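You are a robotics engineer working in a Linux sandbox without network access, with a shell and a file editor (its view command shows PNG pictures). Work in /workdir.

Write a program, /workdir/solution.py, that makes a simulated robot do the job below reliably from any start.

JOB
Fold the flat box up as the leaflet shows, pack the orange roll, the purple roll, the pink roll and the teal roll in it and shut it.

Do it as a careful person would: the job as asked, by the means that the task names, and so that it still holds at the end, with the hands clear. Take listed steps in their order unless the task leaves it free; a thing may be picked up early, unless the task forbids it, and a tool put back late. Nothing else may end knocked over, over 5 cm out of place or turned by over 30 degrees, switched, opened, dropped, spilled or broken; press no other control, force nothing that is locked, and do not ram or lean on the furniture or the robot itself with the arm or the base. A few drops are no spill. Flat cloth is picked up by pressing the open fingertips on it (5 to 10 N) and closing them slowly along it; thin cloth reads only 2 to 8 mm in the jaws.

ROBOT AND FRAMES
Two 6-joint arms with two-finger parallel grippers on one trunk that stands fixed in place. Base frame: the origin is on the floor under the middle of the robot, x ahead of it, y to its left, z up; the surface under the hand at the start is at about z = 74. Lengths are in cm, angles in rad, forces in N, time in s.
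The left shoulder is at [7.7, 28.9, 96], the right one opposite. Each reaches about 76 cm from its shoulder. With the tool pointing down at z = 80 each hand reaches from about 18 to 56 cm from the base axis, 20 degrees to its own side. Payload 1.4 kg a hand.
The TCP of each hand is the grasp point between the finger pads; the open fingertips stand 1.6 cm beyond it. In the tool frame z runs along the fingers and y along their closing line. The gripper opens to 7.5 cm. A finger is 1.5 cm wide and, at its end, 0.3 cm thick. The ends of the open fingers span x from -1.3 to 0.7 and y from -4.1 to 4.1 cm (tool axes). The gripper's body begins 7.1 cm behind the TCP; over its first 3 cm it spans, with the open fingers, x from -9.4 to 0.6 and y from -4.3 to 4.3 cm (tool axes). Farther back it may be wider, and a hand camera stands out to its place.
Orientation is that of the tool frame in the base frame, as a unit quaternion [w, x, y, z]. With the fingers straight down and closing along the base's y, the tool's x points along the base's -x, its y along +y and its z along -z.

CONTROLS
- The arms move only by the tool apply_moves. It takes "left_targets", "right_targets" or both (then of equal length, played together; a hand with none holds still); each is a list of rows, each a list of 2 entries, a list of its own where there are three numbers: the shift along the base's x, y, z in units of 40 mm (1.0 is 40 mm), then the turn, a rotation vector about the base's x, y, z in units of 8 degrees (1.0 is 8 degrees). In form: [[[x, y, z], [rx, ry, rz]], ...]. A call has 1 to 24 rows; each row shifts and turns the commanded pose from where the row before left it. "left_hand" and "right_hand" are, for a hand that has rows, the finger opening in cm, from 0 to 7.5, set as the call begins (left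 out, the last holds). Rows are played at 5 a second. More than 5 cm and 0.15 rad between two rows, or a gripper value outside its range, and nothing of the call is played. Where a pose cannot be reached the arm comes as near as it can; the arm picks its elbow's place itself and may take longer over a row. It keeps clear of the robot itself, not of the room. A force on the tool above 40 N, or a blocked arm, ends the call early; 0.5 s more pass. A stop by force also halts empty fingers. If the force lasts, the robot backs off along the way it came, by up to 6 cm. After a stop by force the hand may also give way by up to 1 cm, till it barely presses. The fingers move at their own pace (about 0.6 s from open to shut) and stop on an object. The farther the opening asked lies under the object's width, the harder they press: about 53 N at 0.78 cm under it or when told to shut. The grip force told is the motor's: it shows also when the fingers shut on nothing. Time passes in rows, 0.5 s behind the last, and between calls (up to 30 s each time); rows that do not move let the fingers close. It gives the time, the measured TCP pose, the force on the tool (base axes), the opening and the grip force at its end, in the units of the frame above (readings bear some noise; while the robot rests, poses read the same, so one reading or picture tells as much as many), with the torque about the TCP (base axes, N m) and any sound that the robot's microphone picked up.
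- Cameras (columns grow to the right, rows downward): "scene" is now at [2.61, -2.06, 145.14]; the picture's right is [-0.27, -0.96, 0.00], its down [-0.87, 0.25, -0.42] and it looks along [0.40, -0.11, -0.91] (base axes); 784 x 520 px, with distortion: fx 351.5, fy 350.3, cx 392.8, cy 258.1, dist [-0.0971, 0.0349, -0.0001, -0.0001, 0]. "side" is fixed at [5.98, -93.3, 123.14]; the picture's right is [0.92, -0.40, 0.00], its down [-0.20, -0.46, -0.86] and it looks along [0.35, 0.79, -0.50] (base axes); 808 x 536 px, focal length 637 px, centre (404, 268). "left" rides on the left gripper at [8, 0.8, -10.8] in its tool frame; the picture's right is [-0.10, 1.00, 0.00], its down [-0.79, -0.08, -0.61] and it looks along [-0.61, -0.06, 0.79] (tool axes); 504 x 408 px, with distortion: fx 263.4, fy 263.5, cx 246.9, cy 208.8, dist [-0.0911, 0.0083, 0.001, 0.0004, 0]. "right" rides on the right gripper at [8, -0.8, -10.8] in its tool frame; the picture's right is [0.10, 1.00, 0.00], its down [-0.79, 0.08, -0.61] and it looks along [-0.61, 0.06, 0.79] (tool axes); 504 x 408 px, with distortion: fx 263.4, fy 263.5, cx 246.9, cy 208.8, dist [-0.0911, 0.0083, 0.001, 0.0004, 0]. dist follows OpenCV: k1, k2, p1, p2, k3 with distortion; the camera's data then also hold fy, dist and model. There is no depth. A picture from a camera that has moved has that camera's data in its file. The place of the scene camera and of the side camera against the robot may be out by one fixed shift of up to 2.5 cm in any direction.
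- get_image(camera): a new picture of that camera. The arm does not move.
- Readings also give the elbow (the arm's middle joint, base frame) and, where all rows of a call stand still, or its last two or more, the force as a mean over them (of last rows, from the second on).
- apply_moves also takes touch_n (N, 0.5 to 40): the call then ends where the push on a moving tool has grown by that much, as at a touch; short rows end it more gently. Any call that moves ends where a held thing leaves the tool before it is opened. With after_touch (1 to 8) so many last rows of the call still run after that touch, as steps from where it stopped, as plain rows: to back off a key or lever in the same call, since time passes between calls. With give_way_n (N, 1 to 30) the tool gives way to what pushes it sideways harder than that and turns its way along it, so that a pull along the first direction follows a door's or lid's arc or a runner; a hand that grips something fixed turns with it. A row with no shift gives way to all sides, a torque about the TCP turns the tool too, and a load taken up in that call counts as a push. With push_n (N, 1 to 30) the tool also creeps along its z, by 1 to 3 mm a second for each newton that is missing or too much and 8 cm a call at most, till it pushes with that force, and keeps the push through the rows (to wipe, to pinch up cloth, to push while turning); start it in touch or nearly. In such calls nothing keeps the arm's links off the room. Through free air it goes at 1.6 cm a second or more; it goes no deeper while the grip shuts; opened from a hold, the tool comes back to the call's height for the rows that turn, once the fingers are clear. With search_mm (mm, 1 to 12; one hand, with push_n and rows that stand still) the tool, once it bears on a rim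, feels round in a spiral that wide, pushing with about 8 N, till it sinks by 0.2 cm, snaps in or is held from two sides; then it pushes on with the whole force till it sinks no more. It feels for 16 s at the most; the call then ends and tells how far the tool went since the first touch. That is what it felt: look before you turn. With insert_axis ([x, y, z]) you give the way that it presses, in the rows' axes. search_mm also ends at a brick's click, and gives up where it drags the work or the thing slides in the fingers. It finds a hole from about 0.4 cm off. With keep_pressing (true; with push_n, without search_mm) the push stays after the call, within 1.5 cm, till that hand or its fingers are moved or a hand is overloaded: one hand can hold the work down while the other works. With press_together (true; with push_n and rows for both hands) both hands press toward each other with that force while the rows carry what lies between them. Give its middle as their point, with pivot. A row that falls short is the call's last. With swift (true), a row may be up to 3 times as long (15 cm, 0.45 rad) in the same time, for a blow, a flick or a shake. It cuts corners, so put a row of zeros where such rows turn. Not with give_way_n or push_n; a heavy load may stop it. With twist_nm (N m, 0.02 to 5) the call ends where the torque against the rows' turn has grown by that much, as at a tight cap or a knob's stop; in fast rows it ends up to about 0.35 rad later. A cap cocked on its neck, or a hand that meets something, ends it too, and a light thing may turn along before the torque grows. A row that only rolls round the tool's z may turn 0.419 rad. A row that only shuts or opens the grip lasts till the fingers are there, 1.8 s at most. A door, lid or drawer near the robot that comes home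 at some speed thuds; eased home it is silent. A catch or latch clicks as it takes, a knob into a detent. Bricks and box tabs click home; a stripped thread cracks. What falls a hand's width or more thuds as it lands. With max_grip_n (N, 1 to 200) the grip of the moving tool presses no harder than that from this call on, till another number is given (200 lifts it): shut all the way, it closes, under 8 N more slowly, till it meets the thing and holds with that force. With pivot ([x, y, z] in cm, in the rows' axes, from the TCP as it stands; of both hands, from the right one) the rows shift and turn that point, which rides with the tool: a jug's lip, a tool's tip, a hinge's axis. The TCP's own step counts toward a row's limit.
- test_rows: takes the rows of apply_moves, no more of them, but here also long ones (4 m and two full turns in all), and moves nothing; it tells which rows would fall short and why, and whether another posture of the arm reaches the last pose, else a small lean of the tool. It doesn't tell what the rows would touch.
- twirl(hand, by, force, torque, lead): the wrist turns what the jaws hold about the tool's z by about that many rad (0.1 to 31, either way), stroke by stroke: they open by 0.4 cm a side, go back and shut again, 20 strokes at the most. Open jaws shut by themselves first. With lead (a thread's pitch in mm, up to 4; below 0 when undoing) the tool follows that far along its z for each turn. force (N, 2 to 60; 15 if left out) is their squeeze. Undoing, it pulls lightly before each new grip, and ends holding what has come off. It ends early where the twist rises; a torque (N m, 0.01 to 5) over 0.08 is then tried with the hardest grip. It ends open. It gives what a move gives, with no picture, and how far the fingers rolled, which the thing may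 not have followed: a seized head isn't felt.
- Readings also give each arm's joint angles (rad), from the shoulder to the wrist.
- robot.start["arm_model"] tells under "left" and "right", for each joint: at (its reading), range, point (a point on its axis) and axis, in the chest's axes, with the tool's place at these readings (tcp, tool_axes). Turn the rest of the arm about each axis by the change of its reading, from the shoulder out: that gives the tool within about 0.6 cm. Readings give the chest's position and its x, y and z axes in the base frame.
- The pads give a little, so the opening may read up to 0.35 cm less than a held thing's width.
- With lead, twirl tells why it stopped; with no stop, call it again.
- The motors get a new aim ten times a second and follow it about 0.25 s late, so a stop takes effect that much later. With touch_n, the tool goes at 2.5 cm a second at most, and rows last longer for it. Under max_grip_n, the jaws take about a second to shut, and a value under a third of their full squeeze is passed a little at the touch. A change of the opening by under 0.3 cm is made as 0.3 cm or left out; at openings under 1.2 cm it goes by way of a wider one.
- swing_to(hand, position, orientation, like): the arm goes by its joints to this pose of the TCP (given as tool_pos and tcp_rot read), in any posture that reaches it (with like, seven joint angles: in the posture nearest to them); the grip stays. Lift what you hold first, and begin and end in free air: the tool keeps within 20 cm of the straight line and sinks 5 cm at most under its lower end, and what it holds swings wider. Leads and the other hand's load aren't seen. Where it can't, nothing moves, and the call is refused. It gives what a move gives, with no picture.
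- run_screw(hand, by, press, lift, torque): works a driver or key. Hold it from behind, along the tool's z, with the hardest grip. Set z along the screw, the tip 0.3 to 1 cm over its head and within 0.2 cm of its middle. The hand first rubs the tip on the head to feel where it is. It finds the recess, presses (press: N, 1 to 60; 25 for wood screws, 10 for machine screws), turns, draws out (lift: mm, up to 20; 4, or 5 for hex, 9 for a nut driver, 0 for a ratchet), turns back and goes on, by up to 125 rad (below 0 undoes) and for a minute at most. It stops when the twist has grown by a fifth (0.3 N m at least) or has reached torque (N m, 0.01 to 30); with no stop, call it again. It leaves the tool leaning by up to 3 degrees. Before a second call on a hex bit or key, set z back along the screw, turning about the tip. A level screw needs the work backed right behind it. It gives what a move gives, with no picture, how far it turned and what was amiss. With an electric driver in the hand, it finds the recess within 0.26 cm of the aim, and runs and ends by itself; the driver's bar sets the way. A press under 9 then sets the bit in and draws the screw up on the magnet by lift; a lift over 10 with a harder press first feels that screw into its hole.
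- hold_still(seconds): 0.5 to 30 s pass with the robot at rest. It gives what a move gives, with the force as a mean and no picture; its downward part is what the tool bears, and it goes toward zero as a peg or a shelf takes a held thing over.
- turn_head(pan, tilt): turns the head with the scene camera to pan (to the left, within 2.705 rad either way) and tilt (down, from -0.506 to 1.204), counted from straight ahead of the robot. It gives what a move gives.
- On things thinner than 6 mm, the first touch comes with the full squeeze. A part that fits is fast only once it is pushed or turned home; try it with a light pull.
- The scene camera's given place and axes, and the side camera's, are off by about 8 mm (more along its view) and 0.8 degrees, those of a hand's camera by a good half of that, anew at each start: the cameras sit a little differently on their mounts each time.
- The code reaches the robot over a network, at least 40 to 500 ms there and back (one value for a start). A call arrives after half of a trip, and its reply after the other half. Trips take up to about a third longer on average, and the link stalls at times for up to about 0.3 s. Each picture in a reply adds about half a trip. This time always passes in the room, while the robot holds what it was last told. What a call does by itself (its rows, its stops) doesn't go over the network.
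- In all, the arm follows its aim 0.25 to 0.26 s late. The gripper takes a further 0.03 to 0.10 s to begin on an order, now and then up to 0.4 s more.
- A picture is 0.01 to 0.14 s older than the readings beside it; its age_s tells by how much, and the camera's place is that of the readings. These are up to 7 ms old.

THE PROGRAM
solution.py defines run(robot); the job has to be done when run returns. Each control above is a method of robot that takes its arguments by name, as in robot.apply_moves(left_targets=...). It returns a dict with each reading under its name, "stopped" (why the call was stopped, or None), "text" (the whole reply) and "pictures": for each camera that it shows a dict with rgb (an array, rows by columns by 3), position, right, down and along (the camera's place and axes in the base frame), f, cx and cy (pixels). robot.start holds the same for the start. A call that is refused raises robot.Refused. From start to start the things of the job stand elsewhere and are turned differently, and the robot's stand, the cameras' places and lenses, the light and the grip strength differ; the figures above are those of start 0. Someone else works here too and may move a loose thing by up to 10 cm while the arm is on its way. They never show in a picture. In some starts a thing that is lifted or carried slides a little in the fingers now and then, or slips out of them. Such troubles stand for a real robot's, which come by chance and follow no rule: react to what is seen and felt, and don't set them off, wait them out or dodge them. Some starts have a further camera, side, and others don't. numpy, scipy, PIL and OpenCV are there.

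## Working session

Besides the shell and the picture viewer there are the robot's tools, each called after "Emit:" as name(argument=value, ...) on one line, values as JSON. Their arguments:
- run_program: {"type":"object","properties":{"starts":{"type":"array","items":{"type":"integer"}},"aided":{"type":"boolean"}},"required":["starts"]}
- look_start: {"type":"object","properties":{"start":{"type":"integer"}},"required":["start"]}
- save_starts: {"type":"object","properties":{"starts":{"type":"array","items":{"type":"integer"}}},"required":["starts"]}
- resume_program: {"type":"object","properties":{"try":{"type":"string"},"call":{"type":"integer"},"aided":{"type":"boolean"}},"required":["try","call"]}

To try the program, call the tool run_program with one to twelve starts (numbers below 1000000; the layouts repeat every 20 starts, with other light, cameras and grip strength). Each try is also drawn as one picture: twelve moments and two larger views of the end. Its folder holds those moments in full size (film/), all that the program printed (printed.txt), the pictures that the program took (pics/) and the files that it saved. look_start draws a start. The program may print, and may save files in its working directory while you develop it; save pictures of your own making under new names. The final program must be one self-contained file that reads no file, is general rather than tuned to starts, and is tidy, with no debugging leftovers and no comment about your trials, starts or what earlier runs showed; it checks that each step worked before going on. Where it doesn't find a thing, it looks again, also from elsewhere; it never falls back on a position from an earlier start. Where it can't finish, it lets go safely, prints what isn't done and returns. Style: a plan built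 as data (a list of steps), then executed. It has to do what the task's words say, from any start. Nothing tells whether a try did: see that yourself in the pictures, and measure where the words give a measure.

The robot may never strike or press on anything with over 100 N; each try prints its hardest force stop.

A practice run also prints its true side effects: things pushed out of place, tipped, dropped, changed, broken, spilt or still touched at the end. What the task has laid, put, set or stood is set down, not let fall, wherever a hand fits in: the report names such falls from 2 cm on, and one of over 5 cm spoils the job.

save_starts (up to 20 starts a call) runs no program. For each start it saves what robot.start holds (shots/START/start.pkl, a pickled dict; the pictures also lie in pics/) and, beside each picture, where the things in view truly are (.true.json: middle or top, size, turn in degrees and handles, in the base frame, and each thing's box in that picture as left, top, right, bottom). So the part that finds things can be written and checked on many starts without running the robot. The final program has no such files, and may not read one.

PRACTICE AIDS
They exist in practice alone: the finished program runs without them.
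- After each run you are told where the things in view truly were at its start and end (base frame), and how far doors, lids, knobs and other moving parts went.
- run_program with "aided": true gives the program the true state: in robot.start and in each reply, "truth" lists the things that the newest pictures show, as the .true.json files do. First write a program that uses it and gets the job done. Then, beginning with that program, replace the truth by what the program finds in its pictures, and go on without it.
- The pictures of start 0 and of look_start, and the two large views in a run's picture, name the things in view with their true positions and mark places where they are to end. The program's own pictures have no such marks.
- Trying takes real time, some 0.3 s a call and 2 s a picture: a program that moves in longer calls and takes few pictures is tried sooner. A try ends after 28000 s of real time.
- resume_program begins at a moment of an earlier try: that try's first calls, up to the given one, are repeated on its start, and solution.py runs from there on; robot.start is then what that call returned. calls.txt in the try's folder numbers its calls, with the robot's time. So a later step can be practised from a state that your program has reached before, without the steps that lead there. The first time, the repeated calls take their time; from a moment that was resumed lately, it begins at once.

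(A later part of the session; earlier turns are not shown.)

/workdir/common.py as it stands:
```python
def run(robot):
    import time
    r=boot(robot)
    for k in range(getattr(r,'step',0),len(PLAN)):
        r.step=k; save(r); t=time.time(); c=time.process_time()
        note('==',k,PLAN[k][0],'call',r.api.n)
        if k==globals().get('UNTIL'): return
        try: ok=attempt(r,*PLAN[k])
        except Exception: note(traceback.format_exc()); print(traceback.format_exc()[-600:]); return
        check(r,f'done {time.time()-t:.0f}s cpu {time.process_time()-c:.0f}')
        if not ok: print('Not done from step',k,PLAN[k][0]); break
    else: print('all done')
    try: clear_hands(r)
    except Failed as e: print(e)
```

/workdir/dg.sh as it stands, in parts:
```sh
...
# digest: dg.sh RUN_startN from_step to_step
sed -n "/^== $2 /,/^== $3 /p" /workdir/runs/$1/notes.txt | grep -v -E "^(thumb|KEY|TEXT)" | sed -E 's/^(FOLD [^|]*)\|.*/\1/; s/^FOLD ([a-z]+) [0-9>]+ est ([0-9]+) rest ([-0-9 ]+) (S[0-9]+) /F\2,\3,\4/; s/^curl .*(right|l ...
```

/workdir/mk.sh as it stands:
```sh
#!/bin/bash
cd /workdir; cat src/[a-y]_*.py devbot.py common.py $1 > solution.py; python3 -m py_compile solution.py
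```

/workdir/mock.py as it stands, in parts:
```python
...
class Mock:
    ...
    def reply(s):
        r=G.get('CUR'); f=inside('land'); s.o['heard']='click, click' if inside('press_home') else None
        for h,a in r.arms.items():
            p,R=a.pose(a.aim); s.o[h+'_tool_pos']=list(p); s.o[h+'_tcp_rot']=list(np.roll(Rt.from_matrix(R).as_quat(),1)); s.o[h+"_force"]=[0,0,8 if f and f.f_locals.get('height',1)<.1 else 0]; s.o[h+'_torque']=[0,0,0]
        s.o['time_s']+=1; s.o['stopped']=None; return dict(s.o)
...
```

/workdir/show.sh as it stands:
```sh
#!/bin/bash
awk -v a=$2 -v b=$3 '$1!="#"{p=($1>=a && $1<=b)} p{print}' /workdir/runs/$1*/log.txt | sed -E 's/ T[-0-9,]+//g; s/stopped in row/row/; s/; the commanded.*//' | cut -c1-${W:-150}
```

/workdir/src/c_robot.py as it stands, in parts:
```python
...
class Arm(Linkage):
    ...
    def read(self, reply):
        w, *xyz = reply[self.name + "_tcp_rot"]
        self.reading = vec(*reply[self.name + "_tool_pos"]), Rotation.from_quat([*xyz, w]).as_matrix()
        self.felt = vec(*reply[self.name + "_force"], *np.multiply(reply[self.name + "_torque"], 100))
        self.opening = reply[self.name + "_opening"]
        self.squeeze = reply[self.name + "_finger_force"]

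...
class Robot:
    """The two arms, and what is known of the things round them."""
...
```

```bash
cd /workdir && cat src/h_lid.py
```

```text
# ---------------------------------------------------------------- the back wall and the lid
# The lid has no catch. The flap is creased only so far that it still springs against the inner wall, which holds the lid.

LID_CREASE, FLAP_CREASE = -12.58, -28.85
AJAR, TUCKING, CAGE = 60, 70, 4.5
STYLES = [(lean, flip) for lean in range(-40, 41, 10) for flip in (1, -1)]


FLAP_OVER, FLAP_REST = vec(100), vec(58)


def flap_grip(cut):
    """The roll with which the flap's edge is taken, and how deep."""
    roll = np.clip(cut.rests[0] - 40, -25, 0)
    return roll, pinch_depth(cut, roll)


def lid_lifting(cut, depth, most, back=0):
    """The poses of a hand that holds the flap, as the back wall rises to the angle most."""
    box, pose = cut.robot.box, cut.pinch(FLAP_REST, FLAP_REST[0] - 90, depth, back)[0]
    return [carried(pose, box, box.folded({"back wall": wall, "lid": min(wall / 2, 12)}), "lid") for wall in np.arange(0, most + 1, 7.)]


def plan_back(robot):
    cuts = [cut for cut in sections(robot, ["flap"]) if cut.arm.name == "right"]
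    roll, depth = flap_grip(cuts[0])

    def rate(cut):
        poses = [cut.pinch(cut.rests, roll, depth, back)[0] for back in (6, 0)] + [cut.pinch(FLAP_OVER, FLAP_OVER[0] - 90, depth)[0]]
        rooms = [cut.room(poses + lid_lifting(cut, depth, 63, back), 3, also=family("back wall")) for back in (0, 4)]
        cut.most = 7 * (np.argmax(np.r_[np.min(rooms, 0), -1] < 0) - 4)
        return cut.most - abs(cut.lean) / 4 - abs(cut.along)

    _, cut = best_of(cuts, rate)
    for most in range(cut.most, 42, -7):
        poses = lid_lifting(cut, depth, most)[::-2] + lid_lifting(cut, depth, most - 28, 4)[-1:]
        hold = base_hold(robot, cut.arm, poses, 8, (1, 4))
        if hold is not None:
            return (most - 35) / 20, (cut, most, hold)
    return 0, None


def raise_back(robot):
    """Pinch the flap's raised edge, crease the flap, and stand the lid and the back wall up by it."""
    cut, most, hold = planned(robot, plan_back)
    arm, (roll, depth) = cut.arm, flap_grip(cut)
    note("back", arm.name, cut.along, cut.lean, cut.flip, most, round(depth, 1))
    brace(robot, robot.other(arm), hold, 8)
    take_edge(robot, cut, roll, depth, vec(90 + roll), 3)
    over = steer(robot, cut, vec(90 + roll), FLAP_OVER, depth, 3, wait=2)
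    steer(robot, cut, over, FLAP_REST, depth, 0)
    path, away = lid_lifting(cut, depth, most), lid_lifting(cut, depth, most, 4)
    for i in range(0, len(path), 4):
        robot.move(arm, *path[i:i + 4], swing=4, wait=1)
    wall = springs_back_to(most) - 5
    back = int(wall / 7)
    robot.move(arm, *path[:back - 1:-1], swing=4, wait=1)
    robot.move(arm, grip=3, wait=3)
    robot.move(arm, away[back], step=1.2)
    robot.box = robot.box.folded({"flap": 50, "back wall": wall - 3, "lid": 1})
    let_go(robot)
    return arm


def on_lid(box, wall, lid, along, roll, lean, flip, gap=0):
    """The open hand behind the lid with its front fingertip along from the lid's crease, and the load that closes the lid."""
    box = box.folded({"back wall": wall, "lid": lid})
    gap += max(0, (WIDTH["lid"] - along) * np.tan(np.radians(110 - wall - lid - roll)))
    tip = box.on("lid", (0, LID_CREASE - along, -HALF - gap))
    pose = placed(tip, tool(box.R[:, 1], roll, lean, flip), (.55 * np.sign(lean * flip), flip * (WIDE / 2 + HALF), TIP))
    return pose, wrench(box.turns[NAMES.index("lid")][:, 2] * 18 / along * (wall > 85), tip - pose[0])


def astride_back(lid):
    """The wall's and the lid's angles, the front fingertip's place and the roll, with the rear fingertip on the back wall."""
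    alongs = np.arange(4, 9, .02)
    spans = vec(.2, 1.4) + alongs[:, None] * heading(90 - lid) + HALF * heading(180 - lid)
    i = np.abs(np.linalg.norm(spans, axis=1) - WIDE - HALF).argmin()
    return 90, lid, alongs[i], np.degrees(np.arctan2(spans[i, 1], spans[i, 0]))


def on_corner(box, lid, flap, depth, lean, flip, gap=0, opening=CAGE):
    """The hand round the lid's front corner: one fingertip on the lid, the other against the flap, depth lower down."""
    tilt = np.degrees(np.arcsin(depth / opening))
    down = (depth - HALF + HALF * cos(flap)) / sin(flap)
    past = max(down - WIDTH["flap"], 0)
    out = (down - past) * cos(flap) + HALF * sin(flap) - past * sin(flap) * sin(tilt) / cos(tilt)
    tip = box.folded({"lid": lid + 90 - box.angles["back wall"]}).on("lid", (0, FLAP_CREASE - out - gap, depth - HALF))
    return placed(tip, tool(-box.R[:, 1], tilt + lid - 90, lean, flip), (.55 * np.sign(lean * flip), -flip * opening / 2, TIP))


def sweep(box, style):
    """The poses and loads of the hand that stands the back wall up and brings the lid down, from clear of the lid on."""
    wall, lid, forward = box.angles["back wall"], box.angles["lid"], box.R[:, 1]
    if lid > 40:        # a lid that has been down gives way too easily, so the rear finger has to push the wall
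        (p, R), _ = on_lid(box, *astride_back(45), *style)
        path = [((p - back * forward, R), wrench(max(5 - 2 * back, 0) * forward)) for back in (7, 4, 2, 1, 0)]
    else:
        first = min(lid, 10)
        stages = [(a, first, np.interp(a + first, (15, 45), (15.2, 14)), 35) for a in np.linspace(min(wall, 60) - 5, 88, 7)]
        stages += [(90, a, np.interp(a, (12, 50), (14, 5.5)), 33) for a in np.linspace(first + 6, 52, 8)]
        stages = [stage for stage in stages if stage[0] + stage[1] > wall + lid - 20]
        (p, R), _ = on_lid(box, *stages[0], *style, .5)
        p = p + UP * max(0, TABLE + 1 - (p + R @ vec(0, -style[1] * WIDE / 2, TIP))[2])
        path = [((p, R), np.zeros(6))] + [on_lid(box, *stage, *style) for stage in stages[1:]]
    p, R = path[0][0]
    return [((p - 5 * R[:, 2], R), np.zeros(6))] + path + [on_lid(box, *astride_back(AJAR), *style)]


def tucking_poses(box, style):
    ready = on_corner(box, AJAR + 2, box.angles["flap"], 2.5, *style, .6)
    stages = (TUCKING, 55, 1.6), (TUCKING, 110, 2.4), (85, 120, 1.2), (90, 90, -.1)
    return [lifted(ready, 2.5)] + [on_corner(box, *stage, *style) for stage in stages]


def plan_tuck(robot, backer):
    """The style of the left hand that tucks the flap in, while the right arm is at the joints backer."""
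    arm, shut = robot.arms["left"], robot.box.folded({"back wall": 90, "lid": 90})

    def rate(style):
        poses = tucking_poses(robot.box.folded({"back wall": 90}), style)
        room = min(merit(robot, arm, poses, CAGE, box=shut, other=False), merit(robot, arm, poses[:4], CAGE, box=shut, other=backer[None]))
        return min(room, 1) * (1.8 - abs(style[0]) / 50)

    return best_of(STYLES, rate)


def plan_lid(robot):
    arm, helper, box = robot.arms["right"], robot.arms["left"], robot.box

    def poses(style):
        return [pose for pose, _ in sweep(box, style)]

    rating, style = best_of(STYLES, lambda s: min(1, merit(robot, arm, poses(s), other=False)) * (1.8 - abs(s[0]) / 50))
    q, later = joints_of(arm, poses(style)[::-3]), [box.folded({"back wall": 90, "lid": a}) for a in (45, AJAR, AJAR + 8)]
    rating = rating if rating <= 0 else min(rating, plan_tuck(robot, q[0])[0])
    hold = brace_pose(robot, helper, [(x, 8.3, WALL_TOP) for x in (0, -4, 4)], q, 10, later) if rating > 0 else None
    return rating * (hold is not None), (style, hold)


def lower_lid(robot):
    """With the left hand holding the box, the right one stands the back wall up and brings the lid most of the way down."""
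    arm, helper = robot.arms["right"], robot.arms["left"]
    style, hold = planned(robot, plan_lid)
    note("shut", style)
    brace(robot, helper, hold, 10, -.2 * robot.box.R[:, 1])
    wall, lid = (robot.box.angles[name] for name in ("back wall", "lid"))
    if wall + lid < 60:
        robot.travel(arm, placed(robot.box.at((0, -26, 19)), tool(robot.box.R[:, 1], 25, *style)), WIDE)
        robot.look(arm.name, {"back wall": (wall - 20, wall + 15), "lid": (lid - 12, lid + 12)})
    path = sweep(robot.box, style)
    robot.travel(arm, path[0][0], WIDE)
    for pose, load in path[1:]:
        robot.move(arm, pose, load=load, step=.8, wait=1)
    robot.move(arm, (pose[0] + .5 * robot.box.R[:, 1], pose[1]), load=load + wrench(robot.box.R[:, 1]), wait=3)
    robot.box = robot.box.folded({"back wall": 90, "lid": AJAR + 2})
    robot.bracing = None
    robot.move(helper, wait=3)
    p, R = helper.pose(helper.goal)
    robot.move(helper, (p + robot.box.R @ vec(0, 1, 1.5), R), (p + robot.box.R @ vec(0, 4, 3), R), step=1)


def tuck_flap(robot, style, beyond):
    """The left hand pushes the flap under the lid and lowers it in behind the inner wall, while the right one backs the box."""
    backer, arm = robot.arms["right"], robot.arms["left"]
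    flap, forward = min(robot.box.angles["flap"], 55), robot.box.R[:, 1]
    robot.move(arm, lifted(on_corner(robot.box, robot.box.angles["lid"], flap, 2.3, *style, .6), .5), step=.8, wait=1)
    robot.settle(arm, .35, 2)
    backing = backer.pose(backer.goal)[1] @ vec(0, 0, TIP) - forward * WIDE / 2
    front, rear = (vec(0, side * style[1] * CAGE / 2, TIP) for side in (-1, 1))

    def go(lid, flap, depth, gap, push, press):
        """How far short of its aim the front fingertip stays, and how far above its aim the rear one."""
        trace(round(lid), round(flap), depth, round(push, 1), round(press, 1))
        goal = on_corner(robot.box, lid, flap, depth, *style, gap)
        inward, down = robot.box.folded({"lid": lid}).turns[NAMES.index("lid")].T[1:]
        loads = {"left": wrench(push * inward, goal[1] @ front) + wrench(press * down, goal[1] @ rear),
                 "right": wrench(.7 * push * forward, backing)}
        robot.play({"left": np.linspace(arm.goal, arm.joints(*goal), 5)[1:], "right": [backer.goal]}, loads=loads, wait=1)
        shift, swing = arm.now[0] - goal[0], arm.now[1] - goal[1]
        return -(shift + swing @ front) @ inward, (shift + swing @ rear)[2]

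    push, press = 1.5, 0
    go(TUCKING, flap, 1.6, .6, 0, 0)
    for angle, depth, gap in ((flap + 15, 2, 0), (85, 2.3, -beyond / 2), (100, 2.4, -beyond)):
        for _ in range(5):
            short, high = go(TUCKING, angle, depth, gap, push, press)
            push = np.clip(push + np.clip(3 * short, -1.5, 1.5), 0, 11)
            press = np.clip(press + np.clip(1.5 * high, -1, 1), -4, 3)
            if short < .25:
                break
    for lid, depth, more in ((77, 2.4, 1), (81, 2.3, 2), (85, 1.2, 4)):
        go(lid, 100, depth, -beyond, push, press + more)
    go(88, 90, -.1, 0, 0, 6)
    go(88, 90, -.1, 0, 0, 1)
    robot.rise(arm, 7)
    robot.box = robot.box.folded({"lid": 84, "flap": 96})


def shut_lid(robot):
    arm = robot.arms["left"]
    lower_lid(robot)
    rating, style = plan_tuck(robot, robot.arms["right"].goal)
    if rating <= 0:
        raise Failed("no way to tuck the flap in")
    for beyond in (.3, .7, 1.1, 1.5, None):
        robot.travel(arm, tucking_poses(robot.box, style)[0], CAGE)
        robot.look(arm.name, {"lid": (AJAR - 10, 92), "flap": (40, 90)}, 1)
        check(robot, f"tuck {style}")
        if robot.box.angles["back wall"] + robot.box.angles["lid"] > 165:
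            break
        if beyond is None:
            raise Failed("the flap does not go in")
        tuck_flap(robot, style, beyond)
    robot.move(robot.arms["right"], wait=2)
    robot.rise(robot.arms["right"], 8)
    pose = on_corner(robot.box.folded({"back wall": 90}), 90, 90, -.1, *style, .55)
    robot.move(arm, lifted(pose, 2.5), step=1, wait=1)
    robot.settle(arm, .3, 2)
    for force in (3, 7, 11):
        robot.move(arm, pose, step=.6, load=wrench(-UP * force, TIP * pose[1][:, 2]), wait=2)
    robot.move(arm, wait=4)
    robot.rise(arm, 8)
    robot.box = robot.box.folded({"back wall": 90, "lid": 90, "flap": 88})
```

```bash
cd /workdir && for s in 6 1 0 5 9 16; do echo "--- $s"; sed -n '/^== 20 /,$p' runs/110_start$s/notes.txt | grep -v -E "^(thumb|KEY|TEXT)" | sed -E 's/^(FOLD [^|]*)\|.*/\1/' | cut -c1-160 | head -14; done
```

```text
--- 6
== 20 shut the lid call 1116
shut (0, 1)
brace left [-0.   8.3  4.2] [ 0.1 -0.7 -0.7]
1157 tuck (10, -1) bw91/90 lid52/50 flap50/57 B40,-10,-3 d0.1,0.2,-0.9
FAILED the left arm cannot reach there
1157 failed B40,-10,-3 d0.1,0.2,-0.9
room ['plan_lid'] -0.0 -0.0 None
vantage 0.2
1170 sprung bw48/39 lid28/20 flap50/15 B40,-9,-2 d0.5,0.0,-1.0
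room ['plan_lid'] -0.0 -0.0 None
FAILED the arms cannot reach the box as they need to
1170 failed B40,-9,-2 d0.5,0.0,-1.0
room ['plan_lid'] -0.0 -0.0 None
vantage 0.2
--- 1
== 20 shut the lid call 1532
shut (-10, 1)
brace left [-0.   8.3  4.2] [ 0.  -0.7 -0.7]
1568 tuck (10, -1) bw91/90 lid67/63 flap50/54 B40,-13,2 d1.2,0.9,2.4
1583 tuck (10, -1) bw84/90 lid75/72 flap27/36 B40,-13,1 d0.4,0.9,1.8
1606 tuck (10, -1) flap8/36 B40,-13,0 d0.5,0.9,1.2
1629 tuck (10, -1) nwg88/86 flap-13/56 B40,-13,1 d0.4,1.1,2.2
STOP 1664 stopped in row 7 (left hand): the held thing left the tool; the commanded pose is now the measured one
1667 tuck (10, -1) bw69/90 lid63/50 flap-36/90 B40,-8,0 d0.3,1.3,1.5
FAILED the flap does not go in
1667 failed B40,-8,0 d0.3,1.3,1.5
room ['plan_lid'] -0.0 1 [ 36.   -14.    -1.21]
slide [39.2 -9.5 -1.2] [ 36.   -14.    -1.21] {'right': array([0., 8., 4.])}
vantage 0.0
--- 0
== 20 shut the lid call 1086
shut (0, 1)
brace left [-0.   8.3  4.2] [ 0.1 -0.7 -0.7]
FAILED the fingers found nothing to stand on
1101 failed B37,-12,-4 d0.0,-0.8,0.0
shut (0, 1)
brace left [0.  8.3 4.2] [ 0.1 -0.7 -0.7]
1144 tuck (10, -1) bw91/90 lid67/67 flap51/47 B37,-13,-6 d-0.3,0.2,-0.5
1161 tuck (10, -1) bw87/90 lid95/86 flap84/61 B37,-13,-7 d-0.4,0.6,-1.0
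1175 done 662s cpu 82 lid95/92 flap84/86 B38,-13,-6 d0.5,-0.4,-0.8
--- 5
== 20 shut the lid call 944
shut (0, 1)
brace left [-0.   8.3  4.2] [ 0.1 -0.7 -0.7]
983 tuck (10, -1) bw91/90 lid67/64 flap51/57 B38,-13,-5 d0.2,-0.6,-0.7
998 tuck (10, -1) bw87/90 lid95/86 flap84/60 B39,-13,-6 d-0.5,-0.1,-1.6
FAILED left hand out of reach, approached as far as the arm can: row 4 (row 4: the arm would meet the other arm; short by 0.8 cm and 0.0 rad)
1002 failed B39,-13,-6 d-0.4,0.0,-1.6
1011 done 576s cpu 55 lid95/92 flap84/86 B39,-13,-6 d0.0,-0.8,-1.5
--- 9
== 20 shut the lid call 1340
shut (0, 1)
brace left [-0.   8.3  4.2] [ 0.  -0.7 -0.7]
1377 tuck (0, -1) bw91/90 lid64/61 flap49/53 B38,-10,0 d-0.2,0.6,0.9
1392 tuck (0, -1) bw86/90 lid84/84 flap85/78 B38,-9,0 d-0.6,0.6,1.4
1407 done 511s cpu 66 lid84/92 flap85/86 B38,-9,0 d-0.3,1.1,0.9
--- 16
== 20 shut the lid call 1067
shut (-10, 1)
brace left [0.  8.3 4.2] [ 0.  -0.7 -0.7]
1106 tuck (10, -1) bw91/90 lid63/63 flap49/41 B41,-11,1 d0.3,0.1,0.2
1123 tuck (10, -1) bw87/90 lid95/84 flap84/60 B42,-12,-1 d1.0,-0.4,0.1
1137 done 561s cpu 60 lid95/92 flap84/86 B42,-12,0 d0.9,-0.4,0.0
```

```bash
cd /workdir && W=170 ./show.sh 110_start6 1148 1158; echo; W=170 ./show.sh 110_start1 1560 1600;  echo; W=170 ./show.sh 110_start9 1378 1408 | grep -v "^# [0-9]* [0-9]* "
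```

```text
1148 lower_lid:1971 R4 e0.0,-0.1,0.2 r0,0,0 F0,-2,4 o7.4g0 | lid28
1149 lower_lid:1971 R4 e0.1,0.2,0.3 r1,0,0 F0,0,4 o7.4g1 | fbe90 lid35
1150 lower_lid:1971 R3 e-0.1,0.4,0.2 r1,0,0 F0,-1,5 o7.4g1 | lid42
1151 lower_lid:1971 R3 e-0.1,-0.4,-0.2 r-2,0,0 F0,-2,3 o7.4g0 | lid53
1152 lower_lid:1972 R4 e-0.1,-0.6,-0.3 r-2,0,0 F0,-3,2 o7.4g0 | lid54
1153 lower_lid:1975 L4 e-1.6,1.4,-2.2 r4,4,0 F0,3,-2 o0.0g8 | 
1154 lower_lid:1977 L6 e0.0,0.1,-0.5 r0,0,0 F3,-1,-1 o0.0g8 | lid52 B39.7,-10.2,-3.0
1155 travel:917 L24 e2.7,0.5,10.9 r-11,-4,-1 F-6,6,-4 o4.5g0 d13/0.25/0.27 | 
1156 travel:917 L10 e-0.5,0.0,-0.6 r1,1,0 F1,0,1 o4.5g0 | 
# look left 190/242 -0.8,-1.0,0.1 -0.3,0.1,-2.1 [684, 674]
# 1157 tuck (10, -1) bw91/90 lid52/50 flap50/57 B40,-10,-3 d0.1,0.2,-0.9
# FAILED the left arm cannot reach there
# 1157 failed B40,-10,-3 d0.1,0.2,-0.9
1158 clear_hands:2208 L5 e-0.6,0.1,-0.8 r1,1,0 F-2,1,0 o7.4g0 |  B39.8,-9.9,-3.0

1560 lower_lid:1971 R4 e-0.1,0.1,-0.3 r0,0,0 F1,0,3 o7.5g0 | lid47
1561 lower_lid:1971 R3 e-0.3,0.3,-0.4 r0,0,0 F1,0,3 o7.5g1 | lid56
1562 lower_lid:1971 R3 e-0.3,-0.6,-0.9 r-3,0,0 F0,-1,3 o7.4g0 | lid66
1563 lower_lid:1972 R4 e-0.3,-0.6,-1.0 r-2,0,0 F1,-2,1 o7.4g0 | lid68
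1564 lower_lid:1975 L4 e-0.2,0.1,-0.4 r1,0,0 F1,1,-2 o0.0g28 | 
1565 lower_lid:1977 L6 e0.5,0.0,-0.1 r0,-1,0 F3,-2,-2 o0.0g28 | 
1566 travel:917 L24 e4.1,6.1,7.6 r-10,-10,6 F-3,3,-3 o4.5g0 d11/0.29/0.39 | 
1567 travel:917 L12 e-0.4,0.2,-0.6 r1,1,0 F-4,5,-2 o4.5g0 | 
# look left 142/176 0.8,-0.4,0.0 0.0,-0.1,0.9 [689]
# 1568 tuck (10, -1) bw91/90 lid67/63 flap50/54 B40,-13,2 d1.2,0.9,2.4
1569 tuck_flap:1984 L5 e0.2,0.0,0.0 r0,0,0 F1,-1,2 o4.5g0 | 
# 70 54 1.6 0 0
1570 go:1996 L5 e-0.1,0.2,0.1 r0,0,0 F-3,4,0 o4.5g0 R5 e-0.3,-0.4,-0.9 r-2,0,-1 F1,0,-1 o7.4g0 | lid69 B39.7,-12.7,1.0
# 70 69 2 1.5 0
1571 go:1996 L5 e0.2,-0.4,0.1 r0,0,0 F4,-3,1 o4.5g0 R5 e-0.3,-0.3,-0.9 r-2,0,0 F1,-2,-1 o7.5g1 | bw90 lid71 flap59 B39.7,-12.9,2.0
# 70 85 2.3 0.5 0.2
1572 go:1996 L5 e0.2,0.3,-0.1 r1,0,0 F4,-3,1 o4.5g0 R5 e-0.3,-0.3,-0.9 r-2,0,0 F1,-1,0 o7.5g1 | lid73
# 70 85 2.3 1.3 -0.0
1573 go:1996 L5 e0.0,0.2,-0.1 r1,0,0 F3,-1,0 o4.5g0 R5 e-0.3,-0.3,-0.9 r-2,0,0 F0,-1,-2 o7.5g1 | flap63
# 70 100 2.4 1.8 -0.3
1574 go:1996 L5 e-0.1,0.3,0.0 r1,0,0 F1,1,1 o4.5g1 R5 e-0.2,-0.3,-0.9 r-2,0,-1 F1,-1,-2 o7.5g1 | fbe89 bw84 lid78 flap75 B39.8,-12.8,1.0
# 70 100 2.4 2.6 -0.3
1575 go:1996 L5 e-0.1,0.1,-0.1 r0,0,0 F2,1,3 o4.5g2 R5 e-0.3,-0.3,-0.9 r-2,0,-1 F0,-2,-1 o7.5g1 | flap78
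# 77 100 2.4 2.9 0.5
1576 go:1996 L5 e0.0,0.1,0.0 r0,0,0 F4,-1,2 o4.5g2 R5 e-0.2,-0.3,-0.9 r-2,0,0 F2,-3,0 o7.5g1 | bw86 lid84 B39.8,-12.8,2.0
# 81 100 2.3 2.9 1.5
1577 go:1996 L5 e0.0,0.2,0.7 r0,0,0 F3,1,5 o4.5g1 R5 e-0.2,-0.4,-0.9 r-2,0,-1 F2,-3,-1 o7.5g1 | 
# 85 100 1.2 2.9 3.5
1578 go:1996 L5 e-0.3,0.2,1.2 r-1,1,-1 F-5,8,9 o4.5g1 R5 e-0.2,-0.4,-0.9 r-2,0,-1 F1,-3,-1 o7.5g2 | 
# 88 90 -0.1 0 6
1579 go:1996 L5 e0.0,0.1,-0.2 r0,1,0 F-4,4,7 o4.5g0 R5 e-0.2,-0.4,-0.8 r-2,0,-1 F2,0,0 o7.4g0 | bw88 lid90 flap6 B39.8,-12.9,1.0
# 88 90 -0.1 0 1
1580 go:1996 L5 e0.0,0.1,0.1 r0,0,0 F-5,5,2 o4.5g0 R5 e-0.2,-0.4,-0.8 r-2,0,-1 F0,0,0 o7.4g0 | lid89 flap16
1581 rise:852 L7 e0.2,0.0,0.2 r0,0,0 F-1,1,-2 o4.5g0 | bw84 lid75 nwg90 flap27
1582 travel:917 L4 e0.0,0.0,0.0 r0,0,0 F-4,3,0 o4.5g0 | 
# look left 168/206 -0.9,0.1,0.0 0.1,0.0,0.4 [726]
# 1583 tuck (10, -1) bw84/90 lid75/72 flap27/36 B40,-13,1 d0.4,0.9,1.8
1584 tuck_flap:1984 L7 e0.3,-0.3,0.2 r-1,0,0 F4,-5,0 o4.5g0 | 
1585 settle:838 L2 e0.3,-0.3,0.1 r-1,-1,0 F4,-4,1 o4.5g0 | lid76
1586 settle:838 L2 e0.2,-0.2,0.0 r-1,0,0 F3,-4,1 o4.5g0 | 
# 70 36 1.6 0 0
1587 go:1996 L5 e-0.1,0.2,-0.2 r0,1,0 F-5,5,0 o4.5g0 R5 e-0.3,-0.4,-0.8 r-2,0,-1 F1,0,-1 o7.4g0 | 
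# 70 51 2 1.5 0
1588 go:1996 L5 e0.1,0.1,-0.1 r0,0,0 F5,-3,2 o4.5g0 R5 e-0.3,-0.3,-0.8 r-2,0,0 F1,-2,0 o7.5g0 | lid78 flap30
# 70 85 2.3 1.8 -0.1
1589 go:1996 L5 e0.0,1.7,0.0 r3,0,1 F5,-1,2 o4.5g2 R5 e-0.2,-0.3,-0.8 r-2,0,-1 F2,-2,1 o7.5g1 | lid79
# 70 85 2.3 3.3 -0.4
1590 go:1996 L5 e-0.1,1.7,-0.1 r3,1,1 F4,1,3 o4.5g3 R5 e-0.2,-0.4,-0.8 r-2,0,-1 F0,-4,1 o7.5g1 | 
# 70 85 2.3 4.8 -0.7
1591 go:1996 L5 e0.0,1.7,-0.1 r3,0,1 F3,4,2 o4.5g3 R5 e-0.2,-0.4,-0.8 r-2,0,-1 F0,-5,0 o7.5g1 | flap32
# 70 85 2.3 6.3 -0.9
1592 go:1996 L5 e-0.1,1.3,0.2 r2,1,1 F2,6,4 o4.5g3 d6/0.23/0.17 R5 e-0.1,-0.7,-0.9 r-2,0,-1 F1,-8,2 o7.5g2 | bw85 lid81 flap37 B39.8,-12.9,1.0,0.7
# 70 85 2.3 7.8 -0.7
1593 go:1996 L5 e-0.2,0.9,0.4 r1,1,0 F0,9,4 o4.5g4 d6/0.23/0.18 R5 e-0.2,-0.8,-1.0 r-3,0,-1 F0,-9,1 o7.5g3 | lid85 flap43 B39.9,-13.1,1.0,1.6
# 70 100 2.4 9.3 -0.1
1594 go:1996 L5 e-0.2,1.5,0.6 r2,1,0 F1,13,8 o4.6g6 d7/0.21/0.22 R5 e-0.2,-1.0,-1.0 r-3,0,-1 F0,-10,0 o7.5g2 | bw86 lid89 flap44 B39.9,-13.2,1.0,2.2
# 70 100 2.4 10.8 0.7
1595 go:1996 L5 e-0.2,1.5,0.5 r2,1,0 F0,15,10 o4.6g7 d7/0.23/0.23 R5 e-0.2,-1.0,-1.1 r-3,0,-1 F-1,-10,0 o7.5g2 | 
# 70 100 2.4 11.0 1.3
1596 go:1996 L5 e-0.3,1.9,0.1 r2,2,0 F-1,18,10 o4.6g9 d7/0.22/0.22 R5 e-0.1,-1.0,-1.1 r-3,0,-1 F-1,-11,0 o7.5g2 | flap41 B39.9,-13.3,1.0,1.9
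# 70 100 2.4 11.0 1.3
1597 go:1996 L5 e-0.2,1.8,0.0 r2,2,0 F0,16,8 o4.7g10 d7/0.22/0.23 R5 e-0.1,-1.1,-1.1 r-3,0,-1 F0,-11,1 o7.5g2 | 
# 70 100 2.4 11.0 1.1
1598 go:1996 L5 e-0.3,1.8,-0.1 r2,2,0 F1,14,8 o4.7g10 d7/0.23/0.23 R5 e-0.1,-1.0,-1.1 r-3,0,-1 F-1,-11,1 o7.5g3 | flap39
# 77 100 2.4 11.0 1.8
1599 go:1996 L5 e-0.1,2.0,-0.8 r4,1,1 F4,10,4 o4.7g14 d8/0.30/0.23 R5 e-0.1,-1.1,-1.1 r-3,0,-1 F-1,-11,2 o7.5g3 | lid90 flap32 B39.8,-13.4,2.0,0.5
# 81 100 2.3 11.0 2.8
1600 go:1996 L5 e-0.1,2.1,-0.9 r4,1,1 F4,10,5 o4.7g14 d8/0.30/0.23 R5 e-0.1,-1.1,-1.1 r-3,0,-1 F0,-12,0 o7.5g2 | flap29 B39.8,-13.5,2.0
# 85 100 1.2 11.0 4.8

1378 tuck_flap:1984 L4 e-0.1,0.1,0.0 r0,1,0 F-5,5,-2 o4.5g0 |  B37.8,-9.4,0.0
1379 go:1996 L5 e0.0,-0.3,0.4 r0,0,0 F1,0,2 o4.5g0 R5 e-0.7,0.1,-0.5 r-1,0,0 F0,0,-1 o7.5g0 | lid67
1380 go:1996 L5 e0.1,-0.2,0.0 r0,0,0 F5,-3,1 o4.5g1 R5 e-0.6,0.1,-0.5 r-1,0,0 F2,-2,0 o7.5g1 | lid70 flap59
1381 go:1996 L5 e0.2,0.2,0.0 r1,0,0 F6,-3,1 o4.5g1 R5 e-0.7,0.1,-0.5 r-1,0,0 F1,-1,1 o7.5g0 | lid71 flap64
1382 go:1996 L5 e-0.3,0.6,0.2 r2,1,0 F0,3,1 o4.5g1 R5 e-0.7,0.1,-0.5 r-1,0,0 F1,-3,1 o7.5g1 | bw89 flap75
1383 go:1996 L5 e-0.1,0.2,0.3 r1,0,0 F0,3,1 o4.5g1 R5 e-0.7,0.0,-0.6 r-1,0,0 F0,-3,-1 o7.5g2 | fbe89 nbe89 bw84 lid76 flap82
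1384 go:1996 L5 e-0.1,-0.1,0.3 r0,0,0 F1,1,2 o4.5g1 R5 e-0.7,0.1,-0.6 r-1,0,0 F0,-3,0 o7.5g1 | flap86
1385 go:1996 L5 e0.0,0.0,-0.6 r1,0,0 F4,0,2 o4.5g2 R5 e-0.7,0.1,-0.5 r-1,0,0 F-1,-2,0 o7.5g1 | bw86 lid84
1386 go:1996 L5 e0.0,0.0,0.2 r1,0,0 F4,1,4 o4.5g1 R5 e-0.7,0.1,-0.5 r-1,0,0 F0,-2,0 o7.5g1 | 
1387 go:1996 L5 e-0.4,0.2,0.8 r-1,1,-1 F-5,8,8 o4.5g0 R5 e-0.7,0.1,-0.6 r-1,0,0 F-1,-4,0 o7.5g1 | 
1388 go:1996 L5 e-0.1,-0.4,1.6 r-2,1,-1 F-4,5,11 o4.5g0 R5 e-0.7,0.1,-0.5 r-1,0,-1 F0,-1,1 o7.5g1 | fw89
1389 go:1996 L5 e0.0,-0.4,1.5 r-2,1,0 F-4,3,7 o4.5g0 R5 e-0.7,0.0,-0.5 r-1,0,-1 F1,-1,1 o7.5g1 | flap85
1390 rise:852 L7 e0.4,-0.6,0.0 r-1,-1,0 F-1,0,-2 o4.5g0 | nwg90
1391 travel:917 L4 e0.0,0.1,-0.2 r0,1,0 F-5,5,-1 o4.5g0 | 
# look left 162/166 -0.5,-0.3,0.0 -0.1,-0.1,0.5 [703]
# 1392 tuck (0, -1) bw86/90 lid84/84 flap85/78 B38,-9,0 d-0.6,0.6,1.4
1393 shut_lid:2032 R3 e-0.7,0.1,-0.5 r-1,0,0 F0,0,0 o7.5g0 | 
1394 rise:852 R8 e-0.1,0.2,-0.2 r-1,-1,-1 F0,0,-1 o7.4g0 |  B38.0,-9.1,0.0
1395 shut_lid:2035 L7 e-0.1,0.0,0.3 r0,1,0 F-4,4,0 o4.5g0 | 
1396 settle:838 L2 e0.6,-0.7,0.2 r-1,-1,0 F4,-3,0 o4.5g0 | 
1397 settle:838 L2 e0.5,-0.6,0.2 r-1,-1,0 F4,-3,1 o4.5g0 | 
1398 shut_lid:2038 L7 e0.1,-0.4,2.6 r-1,-1,0 F2,0,15 o4.5g0 | 
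1399 shut_lid:2038 L3 e0.2,-0.5,2.8 r-2,-1,0 F2,1,20 o4.5g0 d7/0.08/0.10 | 
1400 shut_lid:2038 L3 e0.1,-0.5,3.0 r-2,-1,-1 F0,1,24 o4.5g0 d8/0.11/0.13 | fwg88
1401 shut_lid:2039 L5 e0.0,-0.3,2.4 r-1,0,0 F-1,1,12 o4.5g0 | wt92
1402 rise:852 L10 e0.3,-0.2,-0.1 r-1,0,-1 F1,1,-1 o4.5g0 | 
1403 travel:917 R24 e-0.3,0.0,0.2 r-1,-1,-1 F2,-2,1 o7.4g0 | 
1404 travel:917 R2 e-0.4,0.0,0.2 r-1,0,-1 F2,-1,2 o7.4g0 | 
1405 travel:917 L24 e0.3,-0.5,0.4 r0,0,0 F2,1,2 o7.4g0 | 
1406 find_things:2237 | 
# look scene 194/260 0.0,-0.6,-0.1 0.1,0.2,1.5 [259, 243, 207, 223, 444, 440, 607, 599, -69, -74, 136, 128, 447, 440, 606, 599]
# 1407 done 511s cpu 66 lid84/92 flap85/86 B38,-9,0 d-0.3,1.1,0.9
1408 travel:917 R3 e-0.6,0.1,-0.1 r-1,0,-1 F2,-2,1 o7.4g0 | 
```

```bash
cd /workdir && cat > tk.py <<'EOF'
import sys,re
for run in sys.argv[1:]:
    L=open(f'runs/{run}/log.txt').read().split('\n'); A={}; on=False; rows=[]; n=0
    for l in L:
        if not l.startswith('#'):
            for k,v in re.findall(r' (bw|lid|flap)(-?\d+)',l.split('|')[-1]): A[k]=int(v)
        if re.match(r'# \d+ tuck',l) or (on and ('FAILED' in l or ' done' in l)):
            if rows and n<2: print(run,' | '.join(rows),'=>',A); n+=1
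            on=True; rows=[]
        elif on and re.match(r'# \d+ \d+ -?[\d.]+ ',l): st=l[2:].split()
        elif on and ' go:' in l:
            e=re.search(r' e([-\d.]+),([-\d.]+),([-\d.]+) r\S+ F(\S+) ',l); g=re.search(r'o([\d.]+)g(\d+)',l)
            rows.append(f"{st[0]},{st[1]} p{st[3]},{st[4]} e{e[2]},{e[3]} Fz{e[4].split(',')[2]} g{g[2]} {A['bw']},{A['lid']},{A['flap']}")
EOF
python3 tk.py 110_start{0,5,16} 109_start{12,4,2,14}
```

```text
110_start0 70,47 p0,0 e0.0,0.1 Fz0 g0 91,67,51 | 70,62 p1.5,0 e-0.2,0.0 Fz1 g1 91,70,61 | 70,85 p1.0,0.0 e0.5,-0.1 Fz0 g1 89,73,65 | 70,85 p2.4,-0.2 e0.3,-0.1 Fz1 g2 88,73,74 | 70,85 p3.2,-0.3 e0.0,0.0 Fz0 g1 84,77,78 | 70,100 p3.2,-0.3 e0.4,0.2 Fz2 g2 84,77,88 | 70,100 p4.4,-0.0 e0.3,0.2 Fz2 g1 84,77,93 | 70,100 p5.3,0.2 e0.0,0.2 Fz2 g1 84,77,99 | 77,100 p5.5,1.5 e-0.4,-0.4 Fz0 g2 86,84,106 | 81,100 p5.5,2.5 e-0.4,-0.3 Fz1 g2 86,87,106 | 85,100 p5.5,4.5 e0.3,-0.8 Fz3 g6 86,91,101 | 88,90 p0,6 e0.1,-1.0 Fz4 g1 87,95,84 | 88,90 p0,1 e0.2,-0.8 Fz0 g0 87,95,84 => {'bw': 87, 'lid': 95, 'flap': 84}
110_start5 70,55 p0,0 e0.2,0.2 Fz0 g0 91,67,51 | 70,70 p1.5,0 e-0.2,0.0 Fz1 g1 90,71,64 | 70,85 p0.9,0.0 e0.4,-0.2 Fz0 g1 90,73,66 | 70,85 p2.0,-0.3 e0.3,-0.1 Fz0 g1 88,73,71 | 70,85 p2.8,-0.5 e0.0,0.0 Fz0 g1 84,77,75 | 70,100 p2.7,-0.6 e0.2,0.1 Fz3 g2 84,77,85 | 77,100 p3.4,0.5 e0.3,-0.5 Fz0 g2 86,84,89 | 81,100 p3.4,1.5 e0.2,-0.4 Fz2 g2 86,87,89 | 85,100 p3.4,3.5 e0.3,-0.7 Fz2 g0 86,90,88 | 88,90 p0,6 e0.0,-1.2 Fz3 g0 87,95,84 | 88,90 p0,1 e-0.2,-1.0 Fz1 g0 87,95,84 => {'bw': 87, 'flap': 84, 'lid': 95}
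110_start16 70,41 p0,0 e-0.1,0.3 Fz0 g0 91,66,50 | 70,56 p1.5,0 e-0.3,0.0 Fz1 g1 90,70,62 | 70,85 p0.5,0.0 e0.8,-0.1 Fz2 g1 90,73,65 | 70,85 p2.0,-0.2 e0.2,0.0 Fz0 g1 84,77,76 | 70,100 p2.4,-0.2 e0.5,0.2 Fz3 g2 84,77,87 | 70,100 p3.9,-0.0 e0.2,-0.1 Fz3 g2 84,77,96 | 77,100 p4.3,0.8 e-0.1,-0.3 Fz0 g2 86,84,102 | 81,100 p4.3,1.8 e-0.1,-0.3 Fz1 g2 86,86,102 | 85,100 p4.3,3.8 e0.5,-0.9 Fz3 g4 86,91,91 | 88,90 p0,6 e0.3,-1.3 Fz5 g0 86,95,84 | 88,90 p0,1 e0.1,-0.8 Fz0 g0 86,95,84 => {'bw': 86, 'lid': 95, 'flap': 84}
109_start12 70,60 p0,0 e0.4,0.0 Fz0 g0 91,69,49 | 70,75 p1.5,0 e0.0,-0.3 Fz2 g0 90,72,58 | 70,85 p1.2,-0.4 e0.1,-0.1 Fz1 g1 90,72,66 | 70,100 p1.5,-0.7 e0.5,-0.3 Fz3 g1 88,74,76 | 70,100 p2.8,-1.2 e0.2,-0.2 Fz2 g2 84,77,83 | 77,100 p3.1,-0.5 e0.0,-0.2 Fz-1 g1 85,83,88 | 81,100 p3.1,0.5 e0.0,-0.3 Fz0 g1 85,86,88 | 85,100 p3.1,3.5 e0.1,-0.8 Fz2 g0 86,90,88 | 85,90 p0,1 e-0.5,-0.6 Fz0 g0 86,90,88 => {'bw': 86, 'flap': 88, 'lid': 90}
109_start4 70,27 p0,0 e0.3,-0.7 Fz2 g0 91,71,50 | 70,42 p1.5,0 e-0.2,-1.0 Fz1 g1 91,73,53 | 70,85 p0.0,-1.0 e1.0,-0.9 Fz2 g1 85,79,64 | 70,85 p1.5,-2.0 e0.6,-0.8 Fz2 g2 85,79,78 | 70,85 p2.5,-3.0 e0.3,-0.8 Fz2 g2 85,79,90 | 70,100 p2.7,-4.0 e0.3,-0.3 Fz2 g2 85,78,109 | 77,100 p3.3,-3.0 e0.0,-0.2 Fz0 g2 85,84,116 | 81,100 p3.3,-2.0 e0.0,-0.3 Fz1 g2 85,88,116 | 85,100 p3.3,1.0 e0.3,0.2 Fz5 g8 85,87,110 | 85,90 p0,1 e-1.5,0.1 Fz2 g7 86,87,108 => {'bw': 86, 'lid': 87, 'flap': 88}
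109_start2 70,51 p0,0 e0.2,-0.1 Fz2 g0 91,69,50 | 70,66 p1.5,0 e0.0,-0.3 Fz2 g1 91,72,58 | 70,85 p1.2,-0.5 e0.5,-0.3 Fz1 g1 91,74,66 | 70,85 p2.4,-1.0 e0.2,-0.2 Fz2 g1 88,74,74 | 70,100 p2.8,-1.3 e0.5,-0.2 Fz1 g1 85,78,82 | 70,100 p4.0,-1.7 e0.2,-0.1 Fz2 g2 85,78,92 | 77,100 p4.5,-0.9 e-0.1,-0.1 Fz1 g2 86,84,100 | 81,100 p4.5,0.1 e-0.2,-0.4 Fz-1 g2 86,88,102 | 85,100 p4.5,3.1 e0.2,-0.8 Fz2 g5 86,92,91 | 85,90 p0,1 e-0.7,-0.8 Fz-2 g0 86,92,90 => {'bw': 86, 'lid': 89, 'flap': 88}
109_start14 70,29 p0,0 e-0.2,0.3 Fz1 g0 91,68,41 | 70,44 p1.5,0 e-0.3,0.2 Fz1 g0 91,68,49 | 70,85 p0.7,0.3 e0.9,0.2 Fz3 g1 87,74,56 | 70,85 p2.2,0.4 e0.8,-0.2 Fz2 g1 86,76,59 | 70,85 p3.7,0.0 e0.5,-0.1 Fz3 g1 84,76,68 | 70,85 p4.9,-0.2 e0.3,-0.1 Fz1 g2 84,76,73 | 70,85 p5.7,-0.5 e-0.3,0.0 Fz3 g2 84,76,89 | 70,100 p4.7,-0.4 e-0.2,0.2 Fz3 g2 84,76,103 | 77,100 p4.3,0.8 e-0.3,-0.2 Fz1 g2 85,82,105 | 81,100 p4.3,1.8 e-0.4,0.0 Fz3 g2 85,85,105 | 85,100 p4.3,4.8 e0.2,-1.0 Fz2 g4 86,92,95 | 85,90 p0,1 e-0.2,-0.6 Fz-1 g0 86,92,95 => {'bw': 82, 'lid': 69, 'flap': 60}
109_start14 70,97 p0,0 e-0.2,0.0 Fz0 g0 85,80,58 | 70,112 p1.5,0 e-0.2,0.0 Fz1 g1 85,78,65 | 70,85 p1.0,0.1 e-0.6,0.2 Fz0 g0 85,78,62 | 70,100 p0.0,0.4 e0.3,-0.1 Fz2 g0 85,78,63 | 70,100 p0.9,0.2 e0.4,-0.5 Fz1 g1 85,80,64 | 77,100 p1.6,0.4 e0.2,-0.2 Fz0 g1 85,84,67 | 81,100 p1.6,1.4 e0.1,0.7 Fz4 g0 85,84,67 | 85,100 p1.6,4.4 e0.6,-0.2 Fz5 g2 86,89,42 | 85,90 p0,1 e-0.2,-0.2 Fz-1 g0 89,86,44 => {'bw': 82, 'lid': 69, 'flap': 46}
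```

```bash
cd /workdir && cat > e49.py <<'EOF'
RESUME="110"
_t2=Robot.take
def take2(r,reply):
    _t2(r,reply)
    if 352<=r.api.n<=354: print(r.api.n,[(k,v) for k,v in reply.items() if k not in ('pictures','truth','text') and k not in r.api.start], [l for l in reply['text'].split('\n') if l.split(':')[0] not in r.api.start and not l.startswith('truth')][:6] if r.api.n==353 else '')
    if r.api.n>=356: raise SystemExit
    return reply
Robot.take=take2
_run=run
def run(robot):
    try: _run(robot)
    except SystemExit: pass
EOF
./mk.sh e49.py; W=170 ./show.sh 110_start14 358 368; grep -h -B3 "^# KEY.*body" runs/110_start{0,7}/log.txt | cut -c1-150
```

```text
358 land:848 L2 e0.1,0.1,0.5 r0,0,0 F-1,0,2 o0.0g41 | 
359 land:848 L2 e0.0,0.2,0.8 r0,0,0 F-1,2,4 o0.0g41 | 
360 land:848 L2 e0.0,0.2,1.0 r0,0,0 F-1,2,4 o0.0g41 | 
361 brace:1410 L3 e0.1,0.3,0.1 r0,0,0 F-1,0,1 o0.0g41 | 
362 brace:1410 L3 e0.1,0.3,0.0 r0,0,0 F0,-1,3 o0.0g40 | 
363 brace:1410 L3 e0.2,0.2,0.0 r0,0,0 F1,-1,5 o0.0g41 | 
364 travel:917 R16 e0.1,0.1,0.0 r0,0,0 F2,-1,0 o5.5g0 | 
# look right 152/194 0.7,-0.2,0.0 0.1,0.1,-1.2 [760, 761]
# KEY 366 right hand out of reach, approached as far as the arm can row 4 (row 4: the arm would meet the robot's body; short by 0.4 cm and 0.0 rad)
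366 fold_ear:1479 R5 e0.1,0.2,0.5 r1,0,-1 F0,-1,2 o5.5g0 | 
# FAILED right hand out of reach, approached as far as the arm can: row 4 (row 4: the arm would meet the robot's body; short by 0.4 cm and 0.0 rad)
# 366 failed B36,-19,-17 d0.6,0.7,-0.7
367 clear_hands:2208 R5 e0.2,0.0,0.0 r0,0,0 F1,-1,1 o7.4g0 | 
368 clear_hands:2211 R4 e0.0,0.0,-0.3 r0,0,0 F0,-1,-2 o7.4g0 | 
406 travel:917 R24 e1.0,1.3,4.1 r-3,-1,11 F3,-1,-1 T-8,-4,1 o5.5g0 | 
407 travel:917 R7 e0.0,0.3,0.2 r-1,0,1 F0,1,2 T-7,5,3 o5.5g0 | 
# look right 136/179 0.6,-0.3,0.1 -0.1,-0.1,2.2 [811, 805]
# KEY 409 right hand out of reach, approached as far as the arm can row 2 (row 2: the arm would meet the robot's body; short by 0.5 cm and 0.0 rad)
--
# total 120 roll 27 opening 4.39 wider -0.15 inset 5.02
377 bear:1091 R2 e0.1,0.2,0.1 r1,-1,0 F5,0,17 T-4,24,5 o3.6g0 | fs134
# total 130 roll 28 opening 3.92 wider -0.02 inset 5.02
# KEY 378 right hand out of reach, approached as far as the arm can row 2 (row 2: the arm would meet the robot's body; short by 0.5 cm and 0.017 rad)
```

Emit:
resume_program(try="110_start11", call=287, aided=true)

```text
start 11: the program ran to its end; ended at 651 s after 69 calls; force stops 1, the hardest at 40 N; side effects: none; picture: runs/111_start11/film.png
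truly, at the start (base frame, cm): flat box middle [40.1, -27.1, 74.1], turned -180.0 degrees; orange roll middle [41.1, 8.8, 75.5], turned -144.0 degrees; flat box inside top [40.1, -27.3, 74.3], turned -180.0 degrees; purple roll middle [40.4, 0.2, 75.5], turned -109.0 degrees; pink roll middle [49.6, 8.2, 75.5], turned -74.0 degrees; teal roll middle [49.0, -0.4, 75.5], turned -39.0 degrees; flat box right side middle [29.9, -27.1, 74.1], turned to 0.0 degrees (shut 90.0, open 0.0); flat box right front ear middle [30.0, -16.4, 74.1], turned to 0.0 degrees (shut 90.0, open 0.0); flat box front wall middle [40.1, -16.5, 74.1], turned to -0.0 degrees (shut 90.0, open 0.0); flat box wall top middle [40.1, -14.2, 74.1], turned to 0.0 degrees (shut 90.0, open 0.0); flat box inner wall middle [40.1, -11.9, 74.1], turned to 0.0 degrees (shut 90.0, open 0.0); label roll tray middle [45.0, 4.2, 74.6], turned -94.0 degrees; flat box right back ear middle [30.0, -37.6, 74.1], turned to 0.0 degrees (shut 90.0, open 0.0); flat box back wall middle [40.1, -37.7, 74.1], turned to -0.0 degrees (shut 90.0, open 0.0); flat box left side middle [50.2, -27.1, 74.1], turned to 0.0 degrees (shut 90.0, open 0.0); flat box left front ear middle [50.1, -16.3, 74.1], turned to 0.0 degrees (shut 90.0, open 0.0)
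truly, at the end (base frame, cm): flat box middle [37.8, -23.1, 74.2], turned 176.0 degrees; orange roll middle [41.1, 8.8, 75.5], turned -144.0 degrees; flat box inside top [37.7, -23.3, 74.3], turned 176.0 degrees; purple roll middle [40.4, 0.2, 75.5], turned -109.0 degrees; pink roll middle [49.6, 8.2, 75.5], turned -74.0 degrees; teal roll middle [49.0, -0.4, 75.5], turned -39.0 degrees; flat box right side middle [27.7, -22.4, 74.5], turned to 9.5 degrees (shut 90.0, open 0.0); flat box right front ear middle [28.5, -11.7, 74.5], turned to 0.1 degrees (shut 90.0, open 0.0); flat box front wall middle [38.6, -12.5, 74.2], turned to 0.3 degrees (shut 90.0, open 0.0); flat box wall top middle [38.7, -10.2, 74.2], turned to -0.0 degrees (shut 90.0, open 0.0); flat box right back ear middle [26.9, -32.9, 74.5], turned to 0.1 degrees (shut 90.0, open 0.0); flat box inner wall middle [38.9, -8.0, 74.2], turned to 0.0 degrees (shut 90.0, open 0.0); flat box back wall middle [37.0, -33.7, 74.2], turned to 0.1 degrees (shut 90.0, open 0.0); flat box left side middle [46.2, -23.8, 76.1], turned to 81.9 degrees (shut 90.0, open 0.0); flat box left front ear middle [46.9, -13.0, 76.1], turned to 0.4 degrees (shut 90.0, open 0.0); flat box left back ear middle [45.3, -34.3, 76.1], turned to 0.5 degrees (shut 90.0, open 0.0)
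truly, parts that move: flat box right side turns from 90 (shut) to 0 (open) degrees: 0 at the start, 0 to 25.6 on the way, 9.5 at the end; flat box right front ear turns from 90 (shut) to 0 (open) degrees: 0 at the start, 0 to 0.2 on the way, 0.1 at the end; flat box front wall turns from 90 (shut) to 0 (open) degrees: -0 at the start, -0 to 0.3 on the way, 0.3 at the end; flat box wall top turns from 90 (shut) to 0 (open) degrees: 0 at the start, 0 to 0 on the way, -0 at the end; flat box inner wall turns from 90 (shut) to 0 (open) degrees: 0 at the start, 0 to 0 on the way, 0 at the end; flat box right back ear turns from 90 (shut) to 0 (open) degrees: 0 at the start, 0 to 0.1 on the way, 0.1 at the end; flat box back wall turns from 90 (shut) to 0 (open) degrees: -0 at the start, -0.2 to 2.2 on the way, 0.1 at the end; flat box left side turns from 90 (shut) to 0 (open) degrees: 0 at the start, 0 to 141.8 on the way, 81.9 at the end
352 [("right joints allow a turn about the tool's z of", [3.316, -0.873]), ('stops so far', '1, the hardest at 40 N'), ('stopped in row 2 (right hand)', 'the force on the tool passed its limit at 40 N (the readings are from after the stop); the commanded pose is now the measured one')] 
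353 [("right joints allow a turn about the tool's z of", [3.316, -0.873]), ('stops so far', '1, the hardest at 40 N')] ["right joints allow a turn about the tool's z of: [3.316, -0.873]", 'stops so far: 1, the hardest at 40 N']
354 [("right joints allow a turn about the tool's z of", [3.316, -0.873]), ('stops so far', '1, the hardest at 40 N')]
```

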